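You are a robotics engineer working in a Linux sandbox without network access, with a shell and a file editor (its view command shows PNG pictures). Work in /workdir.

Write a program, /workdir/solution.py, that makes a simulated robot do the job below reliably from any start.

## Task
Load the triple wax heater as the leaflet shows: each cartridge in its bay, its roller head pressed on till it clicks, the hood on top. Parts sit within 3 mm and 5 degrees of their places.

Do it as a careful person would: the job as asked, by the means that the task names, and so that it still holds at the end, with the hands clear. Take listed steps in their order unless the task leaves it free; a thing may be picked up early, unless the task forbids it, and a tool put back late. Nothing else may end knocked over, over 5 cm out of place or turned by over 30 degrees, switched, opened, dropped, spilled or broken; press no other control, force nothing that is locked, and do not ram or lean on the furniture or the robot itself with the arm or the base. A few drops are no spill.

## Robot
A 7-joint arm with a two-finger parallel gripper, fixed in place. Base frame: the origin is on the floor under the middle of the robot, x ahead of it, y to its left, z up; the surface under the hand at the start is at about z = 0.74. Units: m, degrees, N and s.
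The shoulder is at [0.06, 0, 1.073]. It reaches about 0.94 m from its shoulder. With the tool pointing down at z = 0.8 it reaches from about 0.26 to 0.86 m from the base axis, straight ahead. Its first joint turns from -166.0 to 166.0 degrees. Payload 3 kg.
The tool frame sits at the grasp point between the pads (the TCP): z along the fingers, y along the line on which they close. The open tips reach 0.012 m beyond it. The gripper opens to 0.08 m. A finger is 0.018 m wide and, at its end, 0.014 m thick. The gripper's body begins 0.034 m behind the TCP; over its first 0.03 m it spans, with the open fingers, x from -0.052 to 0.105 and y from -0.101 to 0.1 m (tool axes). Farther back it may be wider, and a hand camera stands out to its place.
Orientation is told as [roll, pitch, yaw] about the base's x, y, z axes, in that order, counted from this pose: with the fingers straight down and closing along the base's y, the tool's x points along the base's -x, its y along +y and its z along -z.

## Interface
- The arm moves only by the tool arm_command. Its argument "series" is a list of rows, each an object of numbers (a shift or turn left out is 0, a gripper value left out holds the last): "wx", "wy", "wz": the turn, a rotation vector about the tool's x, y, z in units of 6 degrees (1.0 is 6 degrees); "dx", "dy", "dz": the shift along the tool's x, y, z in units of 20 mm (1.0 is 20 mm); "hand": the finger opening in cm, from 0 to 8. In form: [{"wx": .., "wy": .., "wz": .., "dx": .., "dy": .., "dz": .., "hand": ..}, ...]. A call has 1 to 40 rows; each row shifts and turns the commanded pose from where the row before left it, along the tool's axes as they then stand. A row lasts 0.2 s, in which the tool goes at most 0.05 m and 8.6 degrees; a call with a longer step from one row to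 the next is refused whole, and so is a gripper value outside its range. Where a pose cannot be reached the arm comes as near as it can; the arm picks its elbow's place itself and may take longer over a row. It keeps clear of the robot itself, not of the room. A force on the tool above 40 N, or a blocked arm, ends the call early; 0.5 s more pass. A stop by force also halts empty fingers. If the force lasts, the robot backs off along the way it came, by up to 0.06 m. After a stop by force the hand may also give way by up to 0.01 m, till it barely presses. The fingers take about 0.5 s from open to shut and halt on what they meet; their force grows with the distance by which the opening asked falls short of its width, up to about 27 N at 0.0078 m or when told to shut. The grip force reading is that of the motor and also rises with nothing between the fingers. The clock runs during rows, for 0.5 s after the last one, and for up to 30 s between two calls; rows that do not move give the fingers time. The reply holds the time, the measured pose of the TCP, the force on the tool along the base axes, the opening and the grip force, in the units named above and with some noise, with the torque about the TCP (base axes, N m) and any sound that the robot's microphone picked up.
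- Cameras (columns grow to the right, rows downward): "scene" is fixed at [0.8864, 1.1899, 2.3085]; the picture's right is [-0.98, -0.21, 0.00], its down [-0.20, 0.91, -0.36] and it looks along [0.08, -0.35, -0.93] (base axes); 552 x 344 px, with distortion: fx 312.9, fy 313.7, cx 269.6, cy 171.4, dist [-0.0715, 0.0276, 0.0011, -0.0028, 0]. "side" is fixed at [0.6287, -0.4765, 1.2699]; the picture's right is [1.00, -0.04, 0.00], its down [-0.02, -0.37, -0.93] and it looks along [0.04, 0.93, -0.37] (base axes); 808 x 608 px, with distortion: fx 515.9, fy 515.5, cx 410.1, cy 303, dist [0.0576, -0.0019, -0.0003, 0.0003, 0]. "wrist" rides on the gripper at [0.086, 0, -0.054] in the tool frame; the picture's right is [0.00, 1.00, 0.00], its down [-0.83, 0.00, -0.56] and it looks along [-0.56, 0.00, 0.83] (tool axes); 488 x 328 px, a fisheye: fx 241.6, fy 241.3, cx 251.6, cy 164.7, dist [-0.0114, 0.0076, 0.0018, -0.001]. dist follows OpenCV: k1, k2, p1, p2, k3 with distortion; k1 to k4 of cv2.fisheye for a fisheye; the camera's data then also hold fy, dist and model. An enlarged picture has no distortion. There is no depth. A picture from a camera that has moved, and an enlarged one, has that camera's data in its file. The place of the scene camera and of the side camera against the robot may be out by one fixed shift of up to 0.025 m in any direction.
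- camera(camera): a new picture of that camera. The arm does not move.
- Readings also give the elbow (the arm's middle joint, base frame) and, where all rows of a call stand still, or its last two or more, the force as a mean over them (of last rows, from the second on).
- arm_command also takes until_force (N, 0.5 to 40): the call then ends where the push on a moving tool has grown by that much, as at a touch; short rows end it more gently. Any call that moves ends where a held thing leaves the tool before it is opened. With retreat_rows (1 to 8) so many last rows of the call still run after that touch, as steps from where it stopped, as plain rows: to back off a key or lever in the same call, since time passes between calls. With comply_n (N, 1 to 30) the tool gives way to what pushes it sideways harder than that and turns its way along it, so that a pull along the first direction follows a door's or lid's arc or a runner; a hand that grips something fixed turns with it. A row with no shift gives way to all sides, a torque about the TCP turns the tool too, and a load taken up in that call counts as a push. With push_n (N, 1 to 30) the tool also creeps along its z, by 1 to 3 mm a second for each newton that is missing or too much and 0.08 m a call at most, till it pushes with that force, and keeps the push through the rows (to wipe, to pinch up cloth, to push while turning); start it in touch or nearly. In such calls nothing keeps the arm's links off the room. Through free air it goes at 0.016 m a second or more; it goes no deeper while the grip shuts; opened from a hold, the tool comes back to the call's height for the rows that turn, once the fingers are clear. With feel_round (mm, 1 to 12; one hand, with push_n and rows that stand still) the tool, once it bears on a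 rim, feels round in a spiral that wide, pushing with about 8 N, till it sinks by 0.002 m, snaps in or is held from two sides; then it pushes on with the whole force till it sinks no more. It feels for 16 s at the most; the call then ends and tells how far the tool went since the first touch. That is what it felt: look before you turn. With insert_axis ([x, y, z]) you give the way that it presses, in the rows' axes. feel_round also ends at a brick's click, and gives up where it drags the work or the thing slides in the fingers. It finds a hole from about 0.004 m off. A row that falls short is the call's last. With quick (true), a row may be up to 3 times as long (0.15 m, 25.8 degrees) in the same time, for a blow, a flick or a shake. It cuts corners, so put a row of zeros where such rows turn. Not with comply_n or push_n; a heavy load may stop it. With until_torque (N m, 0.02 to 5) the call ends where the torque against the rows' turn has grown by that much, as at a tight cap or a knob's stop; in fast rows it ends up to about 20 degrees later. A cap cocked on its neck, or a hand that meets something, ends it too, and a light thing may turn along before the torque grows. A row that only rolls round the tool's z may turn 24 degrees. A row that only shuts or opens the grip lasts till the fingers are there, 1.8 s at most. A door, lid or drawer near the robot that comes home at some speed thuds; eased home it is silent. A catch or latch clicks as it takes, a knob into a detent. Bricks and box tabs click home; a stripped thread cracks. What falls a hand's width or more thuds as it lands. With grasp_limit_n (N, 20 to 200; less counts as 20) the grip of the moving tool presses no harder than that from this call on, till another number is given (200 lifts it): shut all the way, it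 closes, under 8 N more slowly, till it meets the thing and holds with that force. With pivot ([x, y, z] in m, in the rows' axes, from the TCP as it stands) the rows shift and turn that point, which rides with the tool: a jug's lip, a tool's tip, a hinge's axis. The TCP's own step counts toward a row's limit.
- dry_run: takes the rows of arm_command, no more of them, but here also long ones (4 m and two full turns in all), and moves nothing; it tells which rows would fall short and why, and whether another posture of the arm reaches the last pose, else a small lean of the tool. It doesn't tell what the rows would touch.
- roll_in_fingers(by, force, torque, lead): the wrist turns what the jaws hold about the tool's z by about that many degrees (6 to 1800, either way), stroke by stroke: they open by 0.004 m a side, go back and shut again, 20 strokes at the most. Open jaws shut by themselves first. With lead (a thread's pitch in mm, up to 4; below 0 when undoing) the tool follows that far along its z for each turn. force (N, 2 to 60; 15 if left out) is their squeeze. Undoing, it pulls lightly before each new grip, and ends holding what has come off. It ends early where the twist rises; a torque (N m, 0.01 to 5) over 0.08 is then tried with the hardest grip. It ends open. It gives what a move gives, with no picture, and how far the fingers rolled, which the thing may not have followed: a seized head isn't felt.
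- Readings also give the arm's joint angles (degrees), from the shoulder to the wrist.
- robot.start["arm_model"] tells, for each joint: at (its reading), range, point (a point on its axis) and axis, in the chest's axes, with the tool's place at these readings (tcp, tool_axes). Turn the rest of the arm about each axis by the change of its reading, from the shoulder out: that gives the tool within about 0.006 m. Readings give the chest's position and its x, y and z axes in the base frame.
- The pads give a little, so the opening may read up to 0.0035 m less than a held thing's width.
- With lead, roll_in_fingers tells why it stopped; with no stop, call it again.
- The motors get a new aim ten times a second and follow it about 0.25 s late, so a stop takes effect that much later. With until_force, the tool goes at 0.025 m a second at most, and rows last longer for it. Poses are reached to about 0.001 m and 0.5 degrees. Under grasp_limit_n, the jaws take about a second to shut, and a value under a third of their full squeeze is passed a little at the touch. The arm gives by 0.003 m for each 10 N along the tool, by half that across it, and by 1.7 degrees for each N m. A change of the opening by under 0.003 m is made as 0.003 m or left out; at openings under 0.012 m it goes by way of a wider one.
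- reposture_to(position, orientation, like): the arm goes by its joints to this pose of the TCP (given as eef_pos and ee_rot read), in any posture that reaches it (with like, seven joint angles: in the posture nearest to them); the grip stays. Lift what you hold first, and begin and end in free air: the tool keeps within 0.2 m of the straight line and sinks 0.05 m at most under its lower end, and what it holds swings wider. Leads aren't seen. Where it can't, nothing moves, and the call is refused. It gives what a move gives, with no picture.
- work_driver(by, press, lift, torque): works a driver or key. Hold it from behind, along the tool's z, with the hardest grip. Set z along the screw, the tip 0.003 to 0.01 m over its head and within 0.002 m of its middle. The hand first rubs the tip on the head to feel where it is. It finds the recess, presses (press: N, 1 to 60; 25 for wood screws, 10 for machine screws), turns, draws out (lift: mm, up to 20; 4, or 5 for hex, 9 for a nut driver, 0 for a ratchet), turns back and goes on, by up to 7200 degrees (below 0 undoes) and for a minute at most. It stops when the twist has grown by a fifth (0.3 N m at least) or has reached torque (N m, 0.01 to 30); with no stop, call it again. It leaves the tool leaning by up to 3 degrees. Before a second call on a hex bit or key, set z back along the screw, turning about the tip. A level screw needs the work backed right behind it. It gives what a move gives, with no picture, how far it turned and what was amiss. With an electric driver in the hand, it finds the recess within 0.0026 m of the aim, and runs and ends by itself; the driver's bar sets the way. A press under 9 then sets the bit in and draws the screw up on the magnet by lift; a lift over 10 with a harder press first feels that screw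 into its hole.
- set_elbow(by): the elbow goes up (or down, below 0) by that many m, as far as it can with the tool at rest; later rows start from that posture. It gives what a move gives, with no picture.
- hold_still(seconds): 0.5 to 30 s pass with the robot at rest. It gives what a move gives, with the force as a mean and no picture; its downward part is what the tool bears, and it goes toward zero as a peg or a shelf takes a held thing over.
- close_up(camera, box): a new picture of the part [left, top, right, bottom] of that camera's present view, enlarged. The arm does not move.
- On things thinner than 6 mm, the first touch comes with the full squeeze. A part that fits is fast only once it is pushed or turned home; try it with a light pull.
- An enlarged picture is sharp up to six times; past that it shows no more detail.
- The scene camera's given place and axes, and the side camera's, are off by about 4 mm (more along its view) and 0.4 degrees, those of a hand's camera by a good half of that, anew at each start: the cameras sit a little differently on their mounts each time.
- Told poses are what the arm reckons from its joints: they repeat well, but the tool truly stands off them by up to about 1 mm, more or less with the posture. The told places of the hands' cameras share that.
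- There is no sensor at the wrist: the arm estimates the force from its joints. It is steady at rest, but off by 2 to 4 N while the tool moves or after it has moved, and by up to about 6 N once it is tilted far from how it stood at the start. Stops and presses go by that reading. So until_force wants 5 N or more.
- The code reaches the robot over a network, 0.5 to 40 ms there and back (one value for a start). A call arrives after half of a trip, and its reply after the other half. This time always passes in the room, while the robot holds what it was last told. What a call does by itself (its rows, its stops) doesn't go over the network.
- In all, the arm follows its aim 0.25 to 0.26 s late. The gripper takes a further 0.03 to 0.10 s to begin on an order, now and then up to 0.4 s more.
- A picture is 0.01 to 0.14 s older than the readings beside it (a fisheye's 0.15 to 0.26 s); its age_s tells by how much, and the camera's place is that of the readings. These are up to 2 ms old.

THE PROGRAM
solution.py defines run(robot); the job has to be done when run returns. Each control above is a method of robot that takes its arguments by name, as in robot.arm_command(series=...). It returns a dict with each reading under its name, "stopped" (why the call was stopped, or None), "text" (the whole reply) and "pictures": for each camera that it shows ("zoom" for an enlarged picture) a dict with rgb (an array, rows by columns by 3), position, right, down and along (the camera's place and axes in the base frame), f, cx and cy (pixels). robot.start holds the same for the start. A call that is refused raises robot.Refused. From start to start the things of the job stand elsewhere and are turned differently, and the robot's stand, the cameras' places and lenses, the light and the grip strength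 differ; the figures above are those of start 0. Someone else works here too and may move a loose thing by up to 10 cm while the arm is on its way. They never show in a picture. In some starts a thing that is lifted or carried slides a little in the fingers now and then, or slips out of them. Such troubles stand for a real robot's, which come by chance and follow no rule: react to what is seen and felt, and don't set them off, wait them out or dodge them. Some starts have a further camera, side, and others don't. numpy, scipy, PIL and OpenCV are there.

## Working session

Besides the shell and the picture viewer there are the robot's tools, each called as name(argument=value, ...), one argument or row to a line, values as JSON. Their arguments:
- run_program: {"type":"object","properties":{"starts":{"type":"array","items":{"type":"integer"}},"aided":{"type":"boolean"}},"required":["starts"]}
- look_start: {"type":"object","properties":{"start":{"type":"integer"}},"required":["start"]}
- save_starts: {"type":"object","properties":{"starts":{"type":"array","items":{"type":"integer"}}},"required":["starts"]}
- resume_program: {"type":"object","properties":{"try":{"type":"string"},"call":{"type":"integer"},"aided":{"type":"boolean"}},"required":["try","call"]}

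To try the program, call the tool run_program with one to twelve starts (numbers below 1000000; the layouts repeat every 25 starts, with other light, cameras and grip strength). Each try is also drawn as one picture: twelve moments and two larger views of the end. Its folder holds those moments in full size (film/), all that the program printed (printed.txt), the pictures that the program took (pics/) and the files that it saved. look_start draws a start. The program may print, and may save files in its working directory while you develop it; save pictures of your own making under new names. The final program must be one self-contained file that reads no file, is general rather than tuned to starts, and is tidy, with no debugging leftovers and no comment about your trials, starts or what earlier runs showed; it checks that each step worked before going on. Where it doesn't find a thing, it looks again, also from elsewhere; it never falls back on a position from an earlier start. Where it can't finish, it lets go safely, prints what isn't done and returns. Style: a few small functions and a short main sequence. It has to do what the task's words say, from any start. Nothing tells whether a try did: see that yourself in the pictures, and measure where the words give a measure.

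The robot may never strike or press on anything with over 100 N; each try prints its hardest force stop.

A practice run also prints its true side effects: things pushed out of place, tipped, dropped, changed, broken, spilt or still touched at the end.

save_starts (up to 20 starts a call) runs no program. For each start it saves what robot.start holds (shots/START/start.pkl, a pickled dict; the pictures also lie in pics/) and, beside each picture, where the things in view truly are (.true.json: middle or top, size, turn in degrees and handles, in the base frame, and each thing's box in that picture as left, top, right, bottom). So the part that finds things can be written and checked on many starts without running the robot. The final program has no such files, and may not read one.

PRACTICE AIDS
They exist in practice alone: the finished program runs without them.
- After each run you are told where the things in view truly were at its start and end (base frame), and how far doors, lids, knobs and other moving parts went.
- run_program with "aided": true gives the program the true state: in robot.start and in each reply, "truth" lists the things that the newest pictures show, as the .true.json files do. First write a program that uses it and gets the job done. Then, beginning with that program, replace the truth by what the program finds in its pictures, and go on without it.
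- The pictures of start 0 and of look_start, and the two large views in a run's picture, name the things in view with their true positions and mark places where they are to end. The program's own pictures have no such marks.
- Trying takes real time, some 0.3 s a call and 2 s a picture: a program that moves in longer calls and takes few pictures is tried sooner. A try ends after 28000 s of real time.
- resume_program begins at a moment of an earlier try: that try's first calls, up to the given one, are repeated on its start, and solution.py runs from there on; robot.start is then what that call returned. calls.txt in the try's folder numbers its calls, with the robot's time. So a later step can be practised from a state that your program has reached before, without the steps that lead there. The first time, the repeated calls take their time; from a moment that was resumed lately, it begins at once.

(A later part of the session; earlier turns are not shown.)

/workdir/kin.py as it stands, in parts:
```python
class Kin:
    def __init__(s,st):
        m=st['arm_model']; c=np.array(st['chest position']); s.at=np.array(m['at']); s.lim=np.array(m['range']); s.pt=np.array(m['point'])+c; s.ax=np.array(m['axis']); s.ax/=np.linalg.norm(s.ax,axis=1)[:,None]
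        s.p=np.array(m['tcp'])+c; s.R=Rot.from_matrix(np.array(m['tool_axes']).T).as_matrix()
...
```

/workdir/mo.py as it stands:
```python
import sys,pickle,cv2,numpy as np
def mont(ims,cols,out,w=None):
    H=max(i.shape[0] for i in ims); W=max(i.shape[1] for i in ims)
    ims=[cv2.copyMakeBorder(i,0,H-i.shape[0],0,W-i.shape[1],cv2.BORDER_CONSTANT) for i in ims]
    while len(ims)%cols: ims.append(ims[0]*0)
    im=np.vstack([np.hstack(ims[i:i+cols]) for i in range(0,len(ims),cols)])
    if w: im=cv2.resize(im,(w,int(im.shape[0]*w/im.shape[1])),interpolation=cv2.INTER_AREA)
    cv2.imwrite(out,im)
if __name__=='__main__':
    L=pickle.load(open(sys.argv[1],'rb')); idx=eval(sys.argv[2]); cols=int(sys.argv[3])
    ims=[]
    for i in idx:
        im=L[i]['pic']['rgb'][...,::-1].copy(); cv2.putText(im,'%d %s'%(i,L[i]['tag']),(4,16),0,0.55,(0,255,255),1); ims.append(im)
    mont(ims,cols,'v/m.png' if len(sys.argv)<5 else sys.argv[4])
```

run_program(
  starts=[12,13,14,15,16,17,18,19,20,21,22,23],
  aided=true,
)

```text
start 12: the program ran to its end; ended at 11 s after 26 calls; force stops 0; side effects: none; picture: runs/011_start12/film.png
truly, at the start (base frame, m): triple wax heater middle [0.34, 0.557, 0.782], turned -31.0 degrees; honey wax cartridge middle [0.169, 0.733, 0.794], turned 170.0 degrees; rose wax cartridge middle [0.262, 0.742, 0.803], turned -45.0 degrees; aloe wax cartridge middle [0.095, 0.784, 0.794], turned -138.0 degrees; clear hood middle [0.624, 0.453, 0.797], turned -44.0 degrees; wide roller head middle [0.649, 0.322, 0.76], turned -24.0 degrees; narrow roller head middle [0.449, 0.416, 0.754], turned -110.0 degrees; medium roller head middle [0.563, 0.39, 0.766], turned -44.0 degrees
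truly, at the end (base frame, m): triple wax heater middle [0.34, 0.557, 0.782], turned -31.0 degrees; honey wax cartridge middle [0.169, 0.733, 0.794], turned 170.0 degrees; rose wax cartridge middle [0.262, 0.742, 0.803], turned -45.0 degrees; aloe wax cartridge middle [0.095, 0.784, 0.794], turned -138.0 degrees; clear hood middle [0.624, 0.453, 0.797], turned -44.0 degrees; wide roller head middle [0.649, 0.322, 0.76], turned -24.0 degrees; narrow roller head middle [0.449, 0.416, 0.754], turned -110.0 degrees; medium roller head middle [0.563, 0.39, 0.766], turned -44.0 degrees

start 13: the program ran to its end; ended at 11 s after 26 calls; force stops 0; side effects: none; picture: runs/011_start13/film.png
truly, at the start (base frame, m): triple wax heater middle [0.359, 0.504, 0.782], turned 133.0 degrees; honey wax cartridge middle [0.201, 0.616, 0.794], turned -144.0 degrees; rose wax cartridge middle [0.275, 0.682, 0.803], turned -44.0 degrees; aloe wax cartridge middle [0.064, 0.761, 0.794], turned -81.0 degrees; clear hood middle [0.719, 0.345, 0.794], turned -43.0 degrees; wide roller head middle [0.661, 0.187, 0.751], turned 43.0 degrees; narrow roller head middle [0.483, 0.351, 0.761], turned 47.0 degrees; medium roller head middle [0.549, 0.338, 0.76], turned -88.0 degrees; roller head board middle [0.598, 0.35, 0.744], turned -45.0 degrees; wax heater leaflet middle [0.65, 0.643, 0.873], turned -42.0 degrees
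truly, at the end (base frame, m): triple wax heater middle [0.359, 0.504, 0.782], turned 133.0 degrees; honey wax cartridge middle [0.201, 0.616, 0.794], turned -144.0 degrees; rose wax cartridge middle [0.275, 0.682, 0.803], turned -44.0 degrees; aloe wax cartridge middle [0.064, 0.761, 0.794], turned -81.0 degrees; clear hood middle [0.719, 0.345, 0.794], turned -43.0 degrees; wide roller head middle [0.661, 0.187, 0.751], turned 43.0 degrees; narrow roller head middle [0.483, 0.351, 0.761], turned 47.0 degrees; medium roller head middle [0.549, 0.338, 0.76], turned -88.0 degrees; roller head board middle [0.598, 0.35, 0.744], turned -45.0 degrees

start 14: the program ran to its end; ended at 11 s after 26 calls; force stops 0; side effects: none; picture: runs/011_start14/film.png
truly, at the start (base frame, m): triple wax heater middle [0.366, 0.441, 0.782], turned -42.0 degrees; honey wax cartridge middle [0.225, 0.675, 0.803], turned -41.0 degrees; rose wax cartridge middle [0.29, 0.618, 0.803], turned -41.0 degrees; aloe wax cartridge middle [0.065, 0.796, 0.752], turned 66.0 degrees; clear hood middle [0.661, 0.343, 0.797], turned -45.0 degrees; wide roller head middle [0.663, 0.153, 0.753], turned 2.0 degrees; narrow roller head middle [0.519, 0.351, 0.761], turned 1.0 degrees; medium roller head middle [0.599, 0.281, 0.766], turned -45.0 degrees; roller head board middle [0.633, 0.315, 0.744], turned -45.0 degrees
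truly, at the end (base frame, m): triple wax heater middle [0.366, 0.441, 0.782], turned -42.0 degrees; honey wax cartridge middle [0.225, 0.675, 0.803], turned -41.0 degrees; rose wax cartridge middle [0.29, 0.618, 0.803], turned -41.0 degrees; aloe wax cartridge middle [0.065, 0.796, 0.752], turned 66.0 degrees; clear hood middle [0.661, 0.343, 0.797], turned -45.0 degrees; wide roller head middle [0.663, 0.153, 0.753], turned 2.0 degrees; narrow roller head middle [0.519, 0.351, 0.761], turned 1.0 degrees; medium roller head middle [0.599, 0.281, 0.766], turned -45.0 degrees; roller head board middle [0.633, 0.315, 0.744], turned -45.0 degrees

start 15: the program ran to its end; ended at 10 s after 26 calls; force stops 0; side effects: none; picture: runs/011_start15/film.png
truly, at the start (base frame, m): triple wax heater middle [0.482, 0.479, 0.782], turned 68.0 degrees; honey wax cartridge middle [0.283, 0.621, 0.794], turned -121.0 degrees; rose wax cartridge middle [0.335, 0.674, 0.803], turned -46.0 degrees; aloe wax cartridge middle [0.147, 0.765, 0.794], turned -21.0 degrees; clear hood middle [0.697, 0.378, 0.797], turned -45.0 degrees; wide roller head middle [0.749, 0.238, 0.757], turned 151.0 degrees; narrow roller head middle [0.573, 0.377, 0.766], turned -45.0 degrees; medium roller head middle [0.583, 0.292, 0.755], turned -83.0 degrees
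truly, at the end (base frame, m): triple wax heater middle [0.482, 0.479, 0.782], turned 68.0 degrees; honey wax cartridge middle [0.283, 0.621, 0.794], turned -121.0 degrees; rose wax cartridge middle [0.335, 0.674, 0.803], turned -46.0 degrees; aloe wax cartridge middle [0.147, 0.765, 0.794], turned -21.0 degrees; clear hood middle [0.697, 0.378, 0.797], turned -45.0 degrees; wide roller head middle [0.749, 0.238, 0.757], turned 151.0 degrees; narrow roller head middle [0.573, 0.377, 0.766], turned -45.0 degrees; medium roller head middle [0.583, 0.292, 0.755], turned -83.0 degrees

start 16: the program ran to its end; ended at 12 s after 28 calls; force stops 0; side effects: none; picture: runs/011_start16/film.png
truly, at the start (base frame, m): triple wax heater middle [0.409, 0.611, 0.782], turned 22.0 degrees; honey wax cartridge middle [0.373, 0.713, 0.752], turned -119.0 degrees; rose wax cartridge middle [0.208, 0.709, 0.752], turned -170.0 degrees; aloe wax cartridge middle [0.124, 0.835, 0.794], turned -101.0 degrees; clear hood middle [0.661, 0.484, 0.797], turned -45.0 degrees; wide roller head middle [0.691, 0.345, 0.76], turned 72.0 degrees; narrow roller head middle [0.483, 0.47, 0.753], turned 105.0 degrees; medium roller head middle [0.576, 0.461, 0.76], turned 48.0 degrees
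truly, at the end (base frame, m): triple wax heater middle [0.409, 0.611, 0.782], turned 22.0 degrees; honey wax cartridge middle [0.373, 0.713, 0.752], turned -119.0 degrees; rose wax cartridge middle [0.208, 0.709, 0.752], turned -170.0 degrees; aloe wax cartridge middle [0.124, 0.835, 0.794], turned -101.0 degrees; clear hood middle [0.661, 0.484, 0.797], turned -45.0 degrees; wide roller head middle [0.691, 0.345, 0.76], turned 72.0 degrees; narrow roller head middle [0.483, 0.47, 0.753], turned 105.0 degrees; medium roller head middle [0.576, 0.461, 0.76], turned 48.0 degrees

start 17: the program ran to its end; ended at 10 s after 26 calls; force stops 0; side effects: none; picture: runs/011_start17/film.png
truly, at the start (base frame, m): triple wax heater middle [0.573, 0.094, 0.782], turned -180.0 degrees; honey wax cartridge middle [0.61, 0.425, 0.803], turned -90.0 degrees; rose wax cartridge middle [0.61, 0.339, 0.803], turned -90.0 degrees; aloe wax cartridge middle [0.497, 0.542, 0.752], turned -97.0 degrees; clear hood middle [0.66, -0.125, 0.797], turned -90.0 degrees; wide roller head middle [0.587, -0.249, 0.76], turned 83.0 degrees; narrow roller head middle [0.557, 0.004, 0.759], turned 20.0 degrees; medium roller head middle [0.51, -0.087, 0.751], turned -65.0 degrees; cartridge board middle [0.61, 0.425, 0.752], turned -90.0 degrees
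truly, at the end (base frame, m): triple wax heater middle [0.573, 0.094, 0.782], turned -180.0 degrees; honey wax cartridge middle [0.61, 0.425, 0.803], turned -90.0 degrees; rose wax cartridge middle [0.61, 0.339, 0.803], turned -90.0 degrees; aloe wax cartridge middle [0.497, 0.542, 0.752], turned -97.0 degrees; clear hood middle [0.66, -0.125, 0.797], turned -90.0 degrees; wide roller head middle [0.587, -0.249, 0.76], turned 83.0 degrees; narrow roller head middle [0.557, 0.004, 0.759], turned 20.0 degrees; medium roller head middle [0.51, -0.087, 0.751], turned -65.0 degrees; roller head board middle [0.62, -0.125, 0.744], turned -90.0 degrees

start 18: the program ran to its end; ended at 11 s after 26 calls; force stops 0; side effects: none; picture: runs/011_start18/film.png
truly, at the start (base frame, m): triple wax heater middle [0.451, 0.51, 0.782], turned 121.0 degrees; honey wax cartridge middle [0.272, 0.732, 0.803], turned -45.0 degrees; rose wax cartridge middle [0.229, 0.67, 0.794], turned 165.0 degrees; aloe wax cartridge middle [0.164, 0.758, 0.794], turned 147.0 degrees; clear hood middle [0.697, 0.378, 0.797], turned -45.0 degrees; wide roller head middle [0.734, 0.219, 0.757], turned 167.0 degrees; narrow roller head middle [0.59, 0.349, 0.761], turned 45.0 degrees; medium roller head middle [0.634, 0.316, 0.766], turned -45.0 degrees; cartridge board middle [0.272, 0.732, 0.752], turned -45.0 degrees
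truly, at the end (base frame, m): triple wax heater middle [0.451, 0.51, 0.782], turned 121.0 degrees; honey wax cartridge middle [0.272, 0.732, 0.803], turned -45.0 degrees; rose wax cartridge middle [0.229, 0.67, 0.794], turned 165.0 degrees; aloe wax cartridge middle [0.164, 0.758, 0.794], turned 147.0 degrees; clear hood middle [0.697, 0.378, 0.797], turned -45.0 degrees; wide roller head middle [0.734, 0.219, 0.757], turned 167.0 degrees; narrow roller head middle [0.59, 0.349, 0.761], turned 45.0 degrees; medium roller head middle [0.634, 0.316, 0.766], turned -45.0 degrees

start 19: the program ran to its end; ended at 12 s after 26 calls; force stops 0; side effects: none; picture: runs/011_start19/film.png
truly, at the start (base frame, m): triple wax heater middle [0.408, 0.46, 0.782], turned -143.0 degrees; honey wax cartridge middle [0.262, 0.562, 0.794], turned 154.0 degrees; rose wax cartridge middle [0.31, 0.68, 0.803], turned 149.0 degrees; aloe wax cartridge middle [0.091, 0.669, 0.768], turned -134.0 degrees; clear hood middle [0.661, 0.343, 0.797], turned -45.0 degrees; wide roller head middle [0.69, 0.205, 0.76], turned -35.0 degrees; narrow roller head middle [0.49, 0.302, 0.751], turned -36.0 degrees; medium roller head middle [0.599, 0.281, 0.766], turned -45.0 degrees; roller head board middle [0.633, 0.315, 0.744], turned -45.0 degrees
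truly, at the end (base frame, m): triple wax heater middle [0.408, 0.46, 0.782], turned -143.0 degrees; honey wax cartridge middle [0.262, 0.562, 0.794], turned 154.0 degrees; rose wax cartridge middle [0.31, 0.68, 0.803], turned 149.0 degrees; aloe wax cartridge middle [0.091, 0.669, 0.768], turned -134.0 degrees; clear hood middle [0.661, 0.343, 0.797], turned -45.0 degrees; wide roller head middle [0.69, 0.205, 0.76], turned -35.0 degrees; narrow roller head middle [0.49, 0.302, 0.751], turned -36.0 degrees; medium roller head middle [0.599, 0.281, 0.766], turned -45.0 degrees; roller head board middle [0.633, 0.315, 0.744], turned -45.0 degrees

start 20: the program ran to its end; ended at 12 s after 27 calls; force stops 0; side effects: none; picture: runs/011_start20/film.png
truly, at the start (base frame, m): triple wax heater middle [0.361, 0.542, 0.782], turned 47.0 degrees; honey wax cartridge middle [0.236, 0.647, 0.752], turned -157.0 degrees; rose wax cartridge middle [0.399, 0.767, 0.752], turned 140.0 degrees; aloe wax cartridge middle [0.098, 0.79, 0.794], turned 41.0 degrees; clear hood middle [0.725, 0.353, 0.797], turned 132.0 degrees; wide roller head middle [0.642, 0.232, 0.752], turned -40.0 degrees; narrow roller head middle [0.529, 0.391, 0.761], turned 97.0 degrees; medium roller head middle [0.556, 0.315, 0.751], turned -171.0 degrees
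truly, at the end (base frame, m): triple wax heater middle [0.361, 0.542, 0.782], turned 47.0 degrees; honey wax cartridge middle [0.236, 0.647, 0.752], turned -157.0 degrees; rose wax cartridge middle [0.399, 0.767, 0.752], turned 140.0 degrees; aloe wax cartridge middle [0.098, 0.79, 0.794], turned 41.0 degrees; clear hood middle [0.725, 0.353, 0.797], turned 132.0 degrees; wide roller head middle [0.642, 0.232, 0.752], turned -40.0 degrees; narrow roller head middle [0.529, 0.391, 0.761], turned 97.0 degrees; medium roller head middle [0.556, 0.315, 0.751], turned -171.0 degrees

start 21: the program ran to its end; ended at 11 s after 26 calls; force stops 0; side effects: none; picture: runs/011_start21/film.png
truly, at the start (base frame, m): triple wax heater middle [0.385, 0.498, 0.782], turned 9.0 degrees; honey wax cartridge middle [0.202, 0.624, 0.758], turned -103.0 degrees; rose wax cartridge middle [0.179, 0.568, 0.752], turned 80.0 degrees; aloe wax cartridge middle [0.097, 0.709, 0.752], turned -156.0 degrees; clear hood middle [0.63, 0.382, 0.797], turned -46.0 degrees; wide roller head middle [0.61, 0.213, 0.757], turned 55.0 degrees; narrow roller head middle [0.521, 0.348, 0.761], turned 42.0 degrees; medium roller head middle [0.567, 0.32, 0.766], turned -46.0 degrees; roller head board middle [0.602, 0.354, 0.744], turned -46.0 degrees
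truly, at the end (base frame, m): triple wax heater middle [0.385, 0.498, 0.782], turned 9.0 degrees; honey wax cartridge middle [0.202, 0.624, 0.758], turned -103.0 degrees; rose wax cartridge middle [0.179, 0.568, 0.752], turned 80.0 degrees; aloe wax cartridge middle [0.097, 0.709, 0.752], turned -156.0 degrees; clear hood middle [0.63, 0.382, 0.797], turned -46.0 degrees; wide roller head middle [0.61, 0.213, 0.757], turned 55.0 degrees; narrow roller head middle [0.521, 0.348, 0.761], turned 42.0 degrees; medium roller head middle [0.567, 0.32, 0.766], turned -46.0 degrees

start 22: the program ran to its end; ended at 11 s after 26 calls; force stops 0; side effects: none; picture: runs/011_start22/film.png
truly, at the start (base frame, m): triple wax heater middle [0.316, 0.474, 0.782], turned 142.0 degrees; honey wax cartridge middle [0.226, 0.605, 0.794], turned 28.0 degrees; rose wax cartridge middle [0.183, 0.698, 0.803], turned 134.0 degrees; aloe wax cartridge middle [0.056, 0.75, 0.794], turned -64.0 degrees; clear hood middle [0.626, 0.378, 0.797], turned -45.0 degrees; wide roller head middle [0.602, 0.209, 0.756], turned -176.0 degrees; narrow roller head middle [0.471, 0.393, 0.761], turned -54.0 degrees; medium roller head middle [0.498, 0.3, 0.751], turned -48.0 degrees
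truly, at the end (base frame, m): triple wax heater middle [0.316, 0.474, 0.782], turned 142.0 degrees; honey wax cartridge middle [0.226, 0.605, 0.794], turned 28.0 degrees; rose wax cartridge middle [0.183, 0.698, 0.803], turned 134.0 degrees; aloe wax cartridge middle [0.056, 0.75, 0.794], turned -64.0 degrees; clear hood middle [0.626, 0.378, 0.797], turned -45.0 degrees; wide roller head middle [0.602, 0.209, 0.756], turned -176.0 degrees; narrow roller head middle [0.471, 0.393, 0.761], turned -54.0 degrees; medium roller head middle [0.498, 0.3, 0.751], turned -48.0 degrees; roller head board middle [0.598, 0.35, 0.744], turned -45.0 degrees

start 23: the program ran to its end; ended at 12 s after 26 calls; force stops 0; side effects: none; picture: runs/011_start23/film.png
truly, at the start (base frame, m): triple wax heater middle [0.445, 0.577, 0.782], turned -32.0 degrees; honey wax cartridge middle [0.272, 0.803, 0.803], turned -45.0 degrees; rose wax cartridge middle [0.333, 0.742, 0.803], turned -45.0 degrees; aloe wax cartridge middle [0.118, 0.845, 0.794], turned 151.0 degrees; clear hood middle [0.781, 0.358, 0.797], turned -50.0 degrees; wide roller head middle [0.709, 0.296, 0.76], turned -136.0 degrees; narrow roller head middle [0.55, 0.43, 0.761], turned -156.0 degrees; medium roller head middle [0.634, 0.387, 0.766], turned -45.0 degrees
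truly, at the end (base frame, m): triple wax heater middle [0.445, 0.577, 0.782], turned -32.0 degrees; honey wax cartridge middle [0.272, 0.803, 0.803], turned -45.0 degrees; rose wax cartridge middle [0.333, 0.742, 0.803], turned -45.0 degrees; aloe wax cartridge middle [0.118, 0.845, 0.794], turned 151.0 degrees; clear hood middle [0.781, 0.358, 0.797], turned -50.0 degrees; wide roller head middle [0.709, 0.296, 0.76], turned -136.0 degrees; narrow roller head middle [0.55, 0.43, 0.761], turned -156.0 degrees; medium roller head middle [0.634, 0.387, 0.766], turned -45.0 degrees
```

run_program(
  starts=[24],
  aided=true,
)

```text
start 24: the program ran to its end; ended at 12 s after 26 calls; force stops 0; side effects: none; picture: runs/012_start24/film.png
truly, at the start (base frame, m): triple wax heater middle [0.438, 0.59, 0.782], turned -173.0 degrees; honey wax cartridge middle [0.275, 0.698, 0.794], turned -39.0 degrees; rose wax cartridge middle [0.333, 0.742, 0.803], turned -45.0 degrees; aloe wax cartridge middle [0.172, 0.796, 0.794], turned -7.0 degrees; clear hood middle [0.721, 0.402, 0.797], turned 146.0 degrees; wide roller head middle [0.687, 0.3, 0.76], turned 163.0 degrees; narrow roller head middle [0.57, 0.471, 0.761], turned 9.0 degrees; medium roller head middle [0.559, 0.382, 0.755], turned 20.0 degrees; roller head board middle [0.668, 0.421, 0.744], turned -45.0 degrees
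truly, at the end (base frame, m): triple wax heater middle [0.438, 0.59, 0.782], turned -173.0 degrees; honey wax cartridge middle [0.275, 0.698, 0.794], turned -39.0 degrees; rose wax cartridge middle [0.333, 0.742, 0.803], turned -45.0 degrees; aloe wax cartridge middle [0.172, 0.796, 0.794], turned -7.0 degrees; clear hood middle [0.721, 0.402, 0.797], turned 146.0 degrees; wide roller head middle [0.687, 0.3, 0.76], turned 163.0 degrees; narrow roller head middle [0.57, 0.471, 0.761], turned 9.0 degrees; medium roller head middle [0.559, 0.382, 0.755], turned 20.0 degrees
```

```bash
cd /workdir; cp solution.py survey_collect.py; ls runs; cat > surv.py <<'E'
import pickle,glob
def load(s):
    d='runs/%s_start%d'%('010' if s<12 else '011' if s<24 else '012',s)
    return pickle.load(open(d+'/log.pkl','rb'))
E
python3 - <<'E'
from surv import *
from mo import mont
import cv2
ims=[]
for s in (1,13,16,21):
    L=load(s); print([l['tag'][:6] for l in L])
    ims+=[l['pic']['rgb'][...,::-1] for l in L if l['tag']=='survey']
mont(ims,3,'v/m.png')
print({k:v for k,v in L[0]['pic'].items() if k!='rgb'}); print(L[0]['truth'][0])
E
```

```text
002_start1
004_start0
005_start0
006_start0
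007_start0
008_start0
009_start7
010_start0
010_start1
010_start10
010_start11
010_start2
010_start3
010_start4
010_start5
010_start6
010_start7
010_start8
010_start9
011_start12
011_start13
011_start14
011_start15
011_start16
011_start17
011_start18
011_start19
011_start20
011_start21
011_start22
011_start23
012_start24
['survey', 'triple', 'honey ', 'rose w', 'aloe w', 'survey', 'triple', 'honey ', 'rose w', 'aloe w', 'clear ', 'wide r', 'narrow', 'medium', 'survey', 'triple', 'clear ', 'wide r', 'narrow', 'medium']
['survey', 'triple', 'honey ', 'rose w', 'aloe w', 'survey', 'triple', 'honey ', 'rose w', 'aloe w', 'clear ', 'wide r', 'narrow', 'medium', 'survey', 'triple', 'clear ', 'wide r', 'narrow', 'medium']
['survey', 'triple', 'honey ', 'rose w', 'aloe w', 'narrow', 'survey', 'triple', 'honey ', 'rose w', 'aloe w', 'clear ', 'wide r', 'narrow', 'medium', 'survey', 'triple', 'honey ', 'clear ', 'wide r', 'narrow', 'medium']
['survey', 'triple', 'honey ', 'rose w', 'aloe w', 'survey', 'triple', 'honey ', 'rose w', 'aloe w', 'clear ', 'wide r', 'narrow', 'medium', 'survey', 'triple', 'clear ', 'wide r', 'narrow', 'medium']
{'position': array([0.0563, 0.4223, 1.2165]), 'right': array([-1.0e+00, -4.7e-03, -2.0e-04]), 'down': array([-0.0043,  0.8975,  0.4411]), 'along': array([-0.0018,  0.4411, -0.8975]), 'f': 241.6, 'cx': 251.6, 'cy': 164.7, 'fy': 241.3, 'dist': array([-0.0114,  0.0076,  0.0018, -0.001 ]), 'model': 'fisheye', 'age_s': 0.202}
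{'name': 'triple wax heater', 'centre': [0.385, 0.498, 0.782], 'size': [0.236, 0.08, 0.085], 'yaw': 9.0, 'tilt': 0, 'foot_top_z': [0.74, 0.825]}
```

View /workdir/v/m.png

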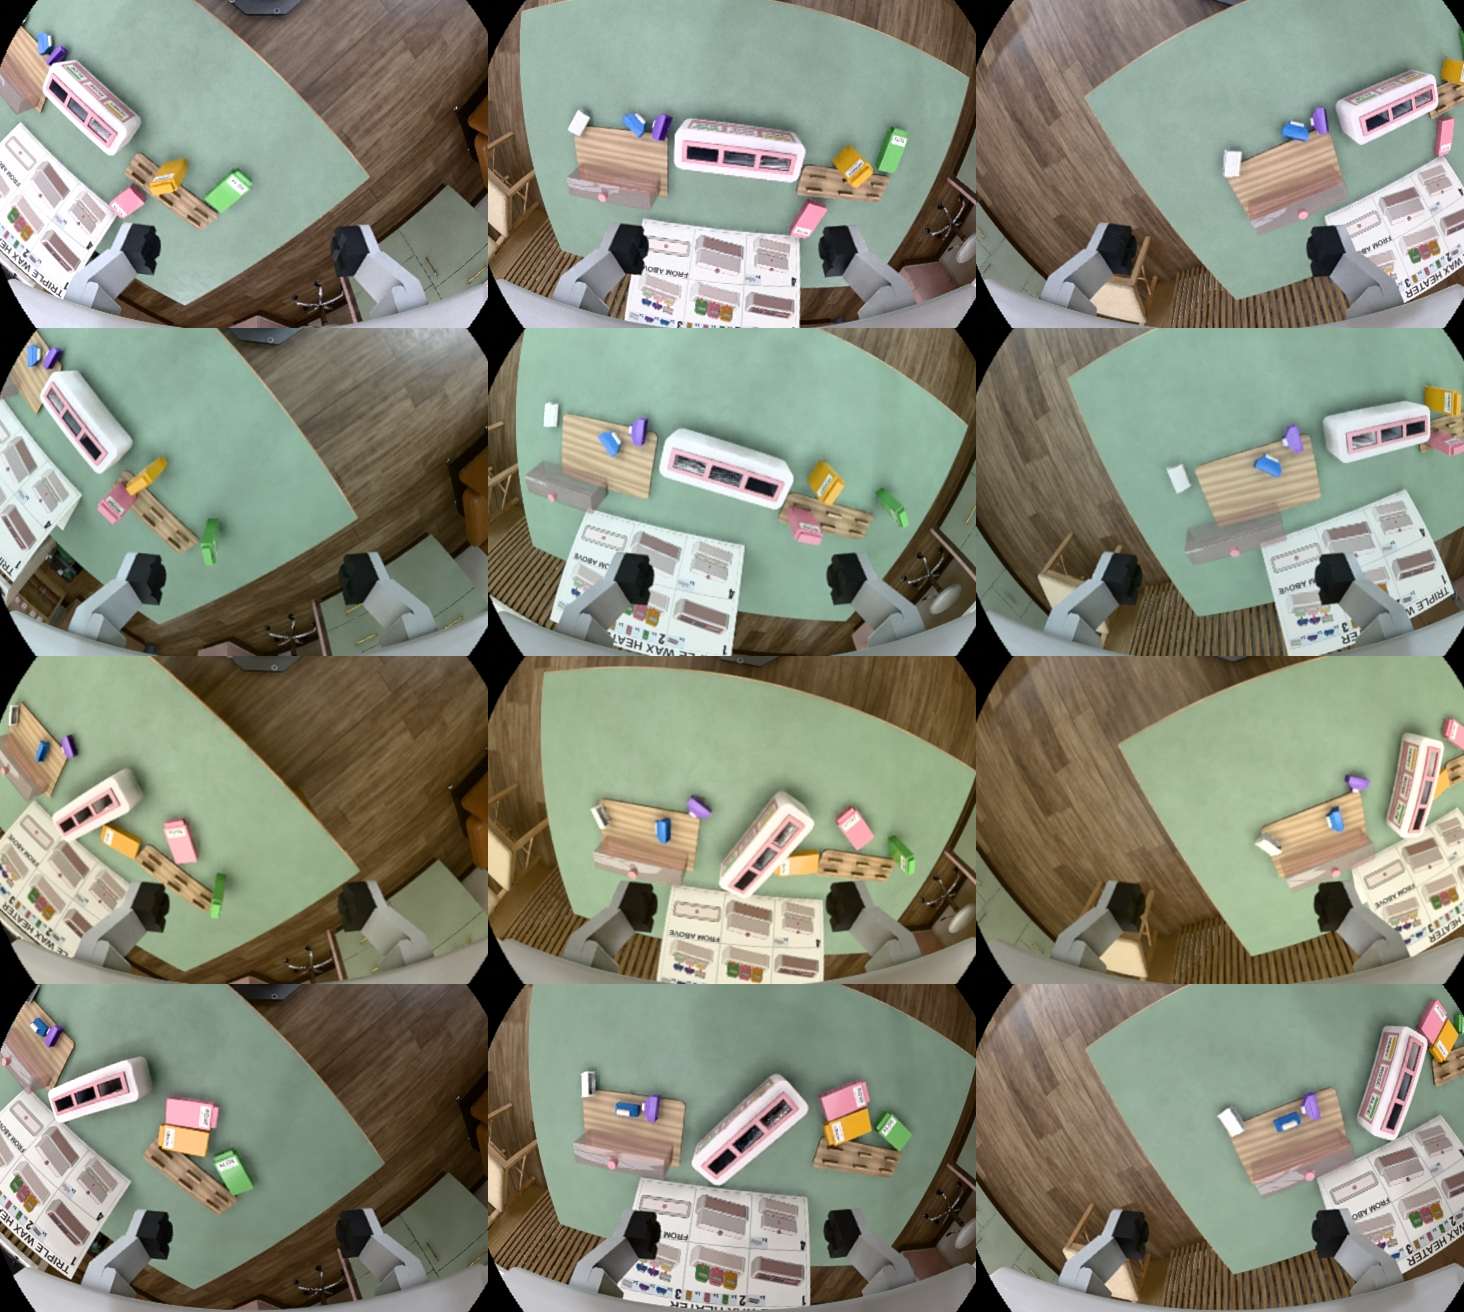

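```bash
cd /workdir; python3 - <<'E'
from surv import *
from mo import mont
import cv2
ims=[]
for s in (16,21,13):
    L=load(s); k=[i for i,l in enumerate(L) if l['tag']=='survey']
    ims+=[cv2.resize(l['pic']['rgb'][...,::-1],None,fx=.75,fy=.75,interpolation=cv2.INTER_AREA) for l in L[k[1]+1:k[2]]][:8]
mont(ims,4,'v/m.png',1300)
E
```

```text
(no output)
```

View /workdir/v/m.png

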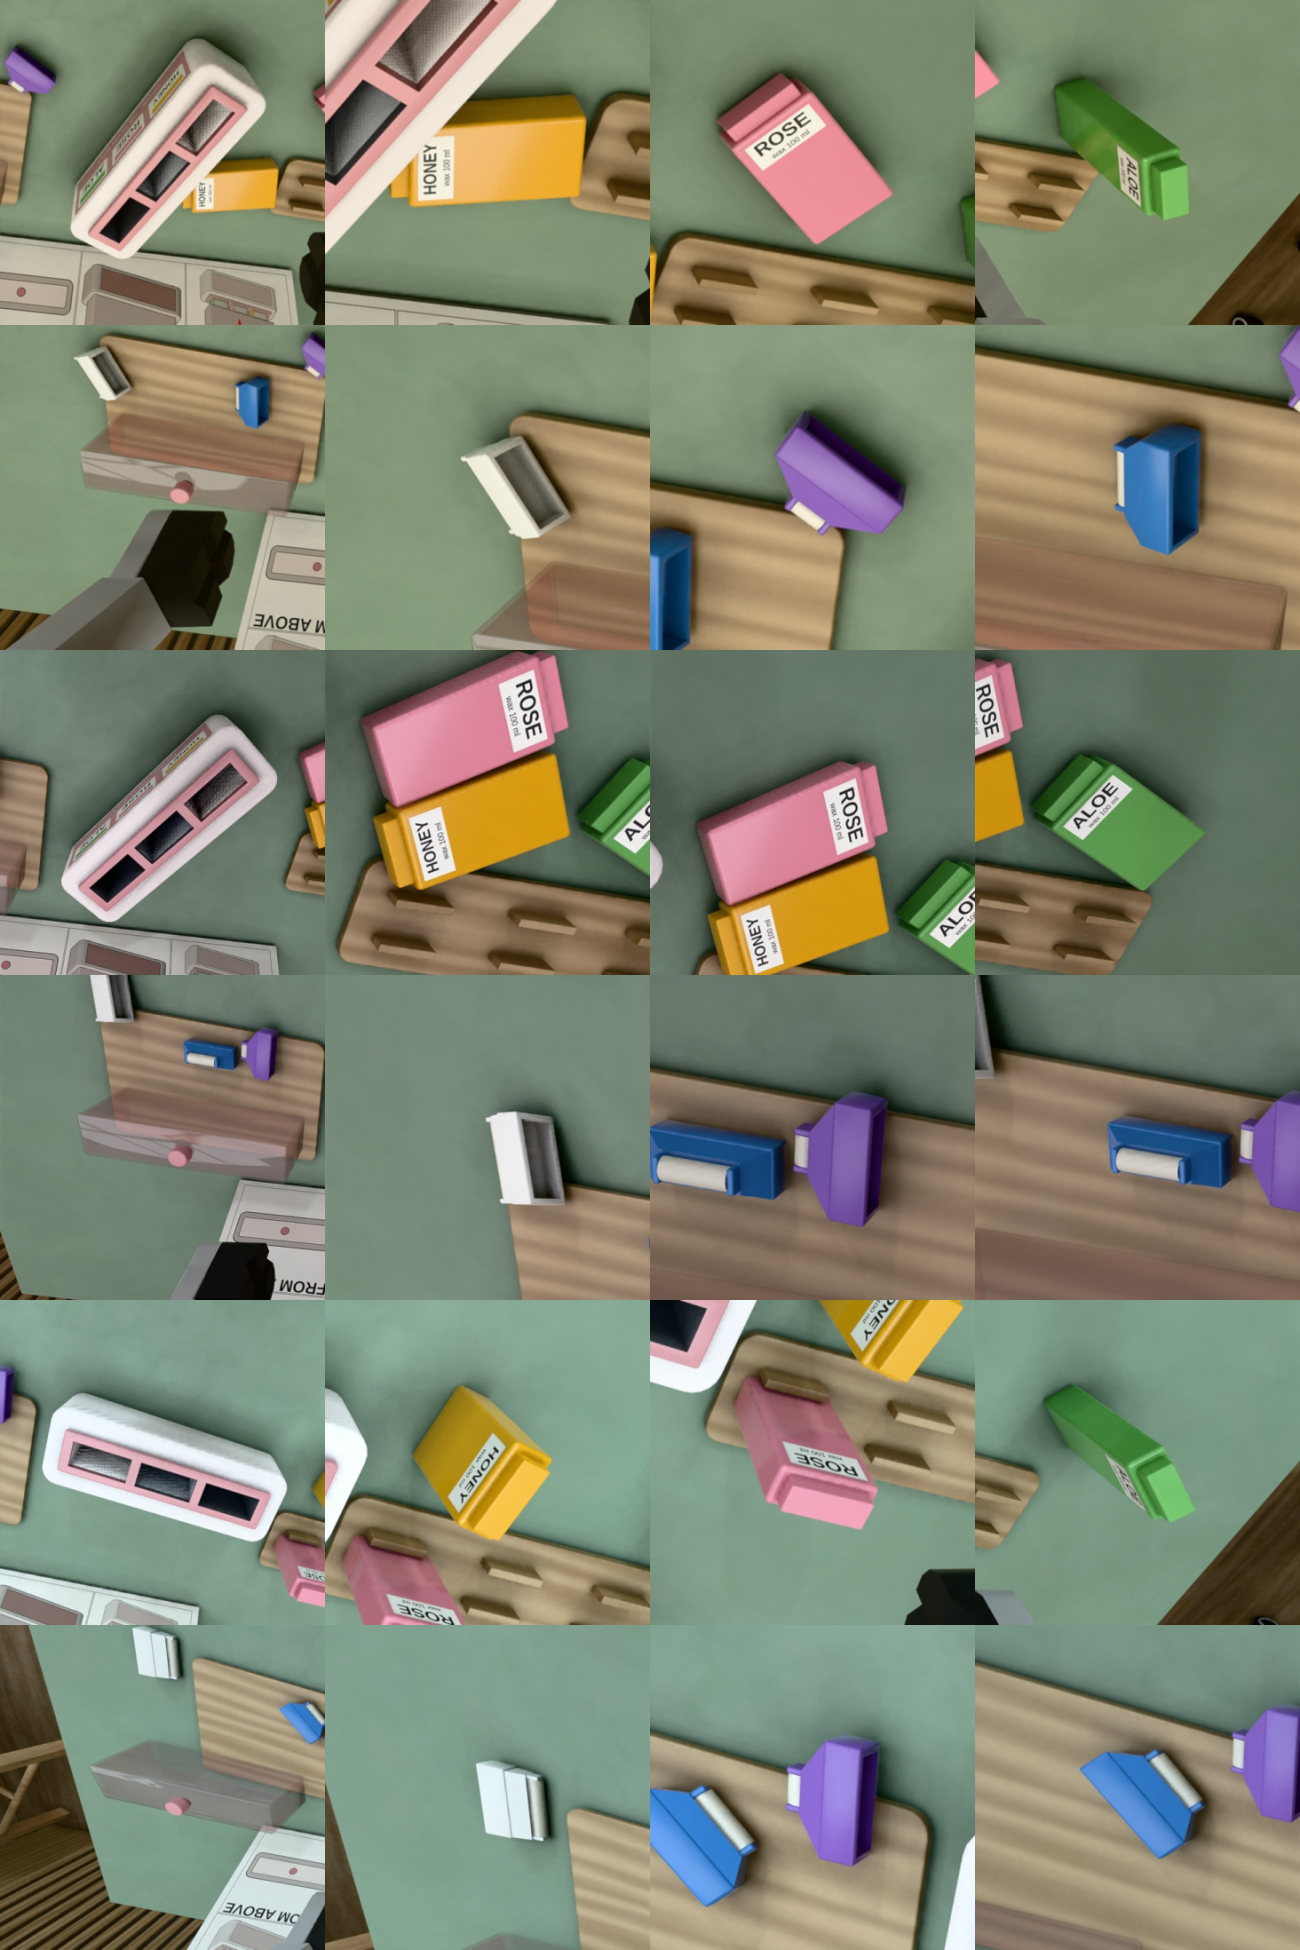

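```bash
cd /workdir
python3 - <<'E'
from surv import *
from mo import mont
import cv2,numpy as np,json,glob
ims=[]
def tabcol(rgb):
    im=cv2.GaussianBlur(rgb,(0,0),1.5).astype(float)+4
    m=(im[...,1]>1.06*im[...,0])&(im[...,1]>1.02*im[...,2])
    c=np.median(im[m]-4,0); return '%3d %5.2f %5.2f'%(c[1],np.log(c[0]/c[1]),np.log(c[2]/c[1]))
for s in range(25):
    L=load(s); S=[l for l in L if l['tag']=='survey']
    if s%3==1: print(s,' | '.join(tabcol(l['pic']['rgb']) for l in S+L[1:5]))
    im=S[1]['pic']['rgb'][228:,60:400,::-1][::-1,::-1].copy(); im=cv2.resize(im,None,fx=1.15,fy=1.15,interpolation=cv2.INTER_CUBIC); cv2.putText(im,str(s),(2,14),0,.5,(0,255,255),1); ims.append(im)
mont(ims,4,'v/m.png')
st=pickle.load(open('shots/0/start.pkl','rb')); print(st['arm_model'])
for f in sorted(glob.glob('shots/0/pics/*scene*.true.json')):
    for t in (lambda j:j if isinstance(j,list) else j.get('things',j))(json.load(open(f))):
        if 'board' in t['name'] or 'leaflet' in t['name'] or 'hood' in t['name']: print(t)
E
```

```text
1 182 -0.15 -0.07 | 173 -0.15 -0.08 | 175 -0.15 -0.08 | 148 -0.16 -0.08 | 135 -0.17 -0.09 | 136 -0.16 -0.08 | 147 -0.18 -0.10
4 165 -0.20 -0.09 | 141 -0.21 -0.09 | 150 -0.20 -0.08 | 140 -0.21 -0.08 | 121 -0.21 -0.08 | 134 -0.22 -0.09 | 134 -0.22 -0.10
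7 203 -0.09 -0.24 | 200 -0.09 -0.24 | 226 -0.09 -0.22 | 174 -0.09 -0.24 | 167 -0.10 -0.25 | 180 -0.09 -0.24 | 163 -0.10 -0.26
10 177 -0.12 -0.17 | 198 -0.12 -0.16 | 188 -0.12 -0.16 | 153 -0.13 -0.16 | 150 -0.13 -0.18 | 149 -0.12 -0.17 | 160 -0.13 -0.19
13 168 -0.21 -0.13 | 183 -0.21 -0.12 | 173 -0.21 -0.12 | 174 -0.22 -0.12 | 145 -0.22 -0.13 | 158 -0.23 -0.14 | 140 -0.23 -0.15
16 179 -0.12 -0.22 | 180 -0.12 -0.22 | 184 -0.12 -0.21 | 137 -0.13 -0.23 | 135 -0.14 -0.23 | 139 -0.14 -0.23 | 146 -0.15 -0.26
19 172 -0.14 -0.20 | 153 -0.13 -0.19 | 162 -0.13 -0.18 | 137 -0.14 -0.19 | 136 -0.13 -0.19 | 136 -0.14 -0.20 | 144 -0.14 -0.21
22 238 -0.21 -0.04 | 209 -0.21 -0.04 | 222 -0.22 -0.04 | 180 -0.22 -0.03 | 182 -0.21 -0.04 | 219 -0.21 -0.05 | 200 -0.22 -0.06
{'at': [74.69, -22.52, 1.57, 150.75, 0.76, 51.74, 75.68], 'range': [[-164.0, 164.0], [-99.0, 99.0], [-164.0, 164.0], [6.0, 174.0], [-164.0, 164.0], [-33.0, 179.0], [-209.0, 119.0]], 'point': [[0.06, 0.0, 0.0], [0.06, 0.0, 0.0], [0.028, -0.1167, 0.2919], [0.046, -0.0427, 0.3235], [0.1322, 0.2993, 0.1506], [0.1322, 0.2993, 0.1506], [0.154, 0.3846, 0.0437]], 'axis': [[0.0, 0.0, 1.0], [-0.9645, 0.264, 0.0], [-0.1011, -0.3694, 0.9237], [-0.9708, 0.2395, -0.0105], [0.1945, 0.7611, -0.6189], [-0.9689, 0.2476, 0.0], [0.0001, 0.0005, -1.0]], 'slides': [False, False, False, False, False, False, False], 'tcp': [0.154, 0.3847, -0.0563], 'tool_axes': [[-1.0, 0.0002, -0.0001], [0.0002, 1.0, 0.0005], [0.0001, 0.0005, -1.0]]}
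{'name': 'clear hood', 'centre': [0.789, 0.278, 0.797], 'size': [0.216, 0.05, 0.096], 'yaw': 2.0, 'tilt': 5, 'foot_top_z': [0.74, 0.854], 'box': [307, 115, 348, 134]}
{'name': 'cartridge board', 'centre': [0.272, 0.661, 0.752], 'size': [0.25, 0.08, 0.025], 'yaw': -45.0, 'tilt': 0, 'foot_top_z': [0.74, 0.765], 'box': [392, 189, 434, 236]}
```

View /workdir/v/m.png

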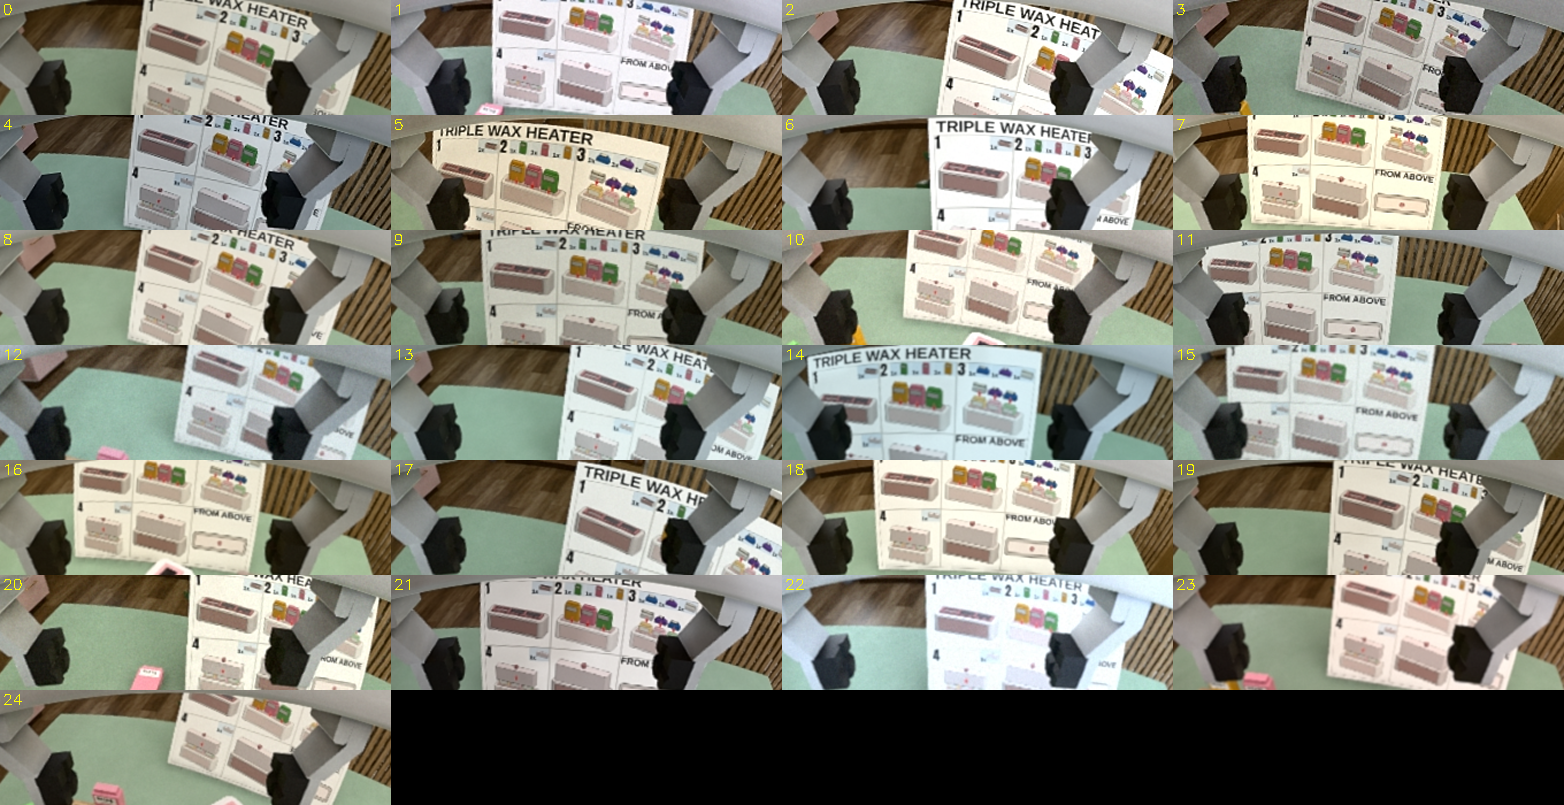

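```bash
cd /workdir
python3 - <<'E'
from surv import *
from mo import mont
import cv2,numpy as np
A=pickle.load(open('runs/005_start0/log.pkl','rb')); B=pickle.load(open('runs/009_start7/log.pkl','rb'))
ims=[l['pic']['rgb'][...,::-1] for l in A[8:11]+B[4:7]]
mont(ims,3,'v/m.png')
for s in range(25):
    T={}
    for l in load(s):
        for t in l['truth'] or []: T[t['name']]=t
    t=T.get('wax heater leaflet'); h=T['clear hood']
    print(s,t and (t['centre'],t['size'],t['yaw'],t['tilt']),h['centre'],h['yaw'],h['tilt'],[ (T[k]['centre'][:2],T[k]['yaw']) for k in T if 'board' in k])
E
```

```text
0 None [0.789, 0.278, 0.797] 2.0 5 [([0.668, 0.279], -45.0)]
1 None [0.697, 0.378, 0.797] -45.0 0 []
2 None [0.659, -0.277, 0.797] -88.0 0 [([0.62, -0.175], -90.0)]
3 None [0.715, 0.427, 0.797] -103.0 5 []
4 None [0.688, 0.387, 0.792] -58.0 11 [([0.562, 0.385], -45.0)]
5 ([0.839, 0.191, 0.873], [0.42, 0.193, 0.265], -94.0, 0) [0.66, -0.125, 0.797] -90.0 0 [([0.62, -0.125], -90.0)]
6 None [0.66, -0.275, 0.797] -90.0 0 [([0.61, 0.275], -90.0), ([0.62, -0.275], -90.0)]
7 None [0.785, 0.291, 0.797] -30.0 0 []
8 None [0.628, 0.375, 0.797] -44.0 0 [([0.527, 0.421], -45.0)]
9 None [0.769, 0.314, 0.792] -54.0 11 [([0.633, 0.315], -45.0)]
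10 None [0.772, 0.365, 0.797] 126.0 0 []
11 None [0.832, 0.356, 0.796] 149.0 5 []
12 None [0.624, 0.453, 0.797] -44.0 0 []
13 None [0.719, 0.345, 0.794] -43.0 8 [([0.598, 0.35], -45.0)]
14 None [0.661, 0.343, 0.797] -45.0 0 [([0.633, 0.315], -45.0)]
15 None [0.697, 0.378, 0.797] -45.0 0 []
16 None [0.661, 0.484, 0.797] -45.0 0 []
17 None [0.66, -0.125, 0.797] -90.0 0 [([0.62, -0.125], -90.0)]
18 None [0.697, 0.378, 0.797] -45.0 0 []
19 None [0.661, 0.343, 0.797] -45.0 0 [([0.633, 0.315], -45.0)]
20 None [0.725, 0.353, 0.797] 132.0 0 []
21 None [0.63, 0.382, 0.797] -46.0 0 []
22 None [0.626, 0.378, 0.797] -45.0 0 [([0.598, 0.35], -45.0)]
23 None [0.781, 0.358, 0.797] -50.0 0 []
24 None [0.721, 0.402, 0.797] 146.0 0 []
```

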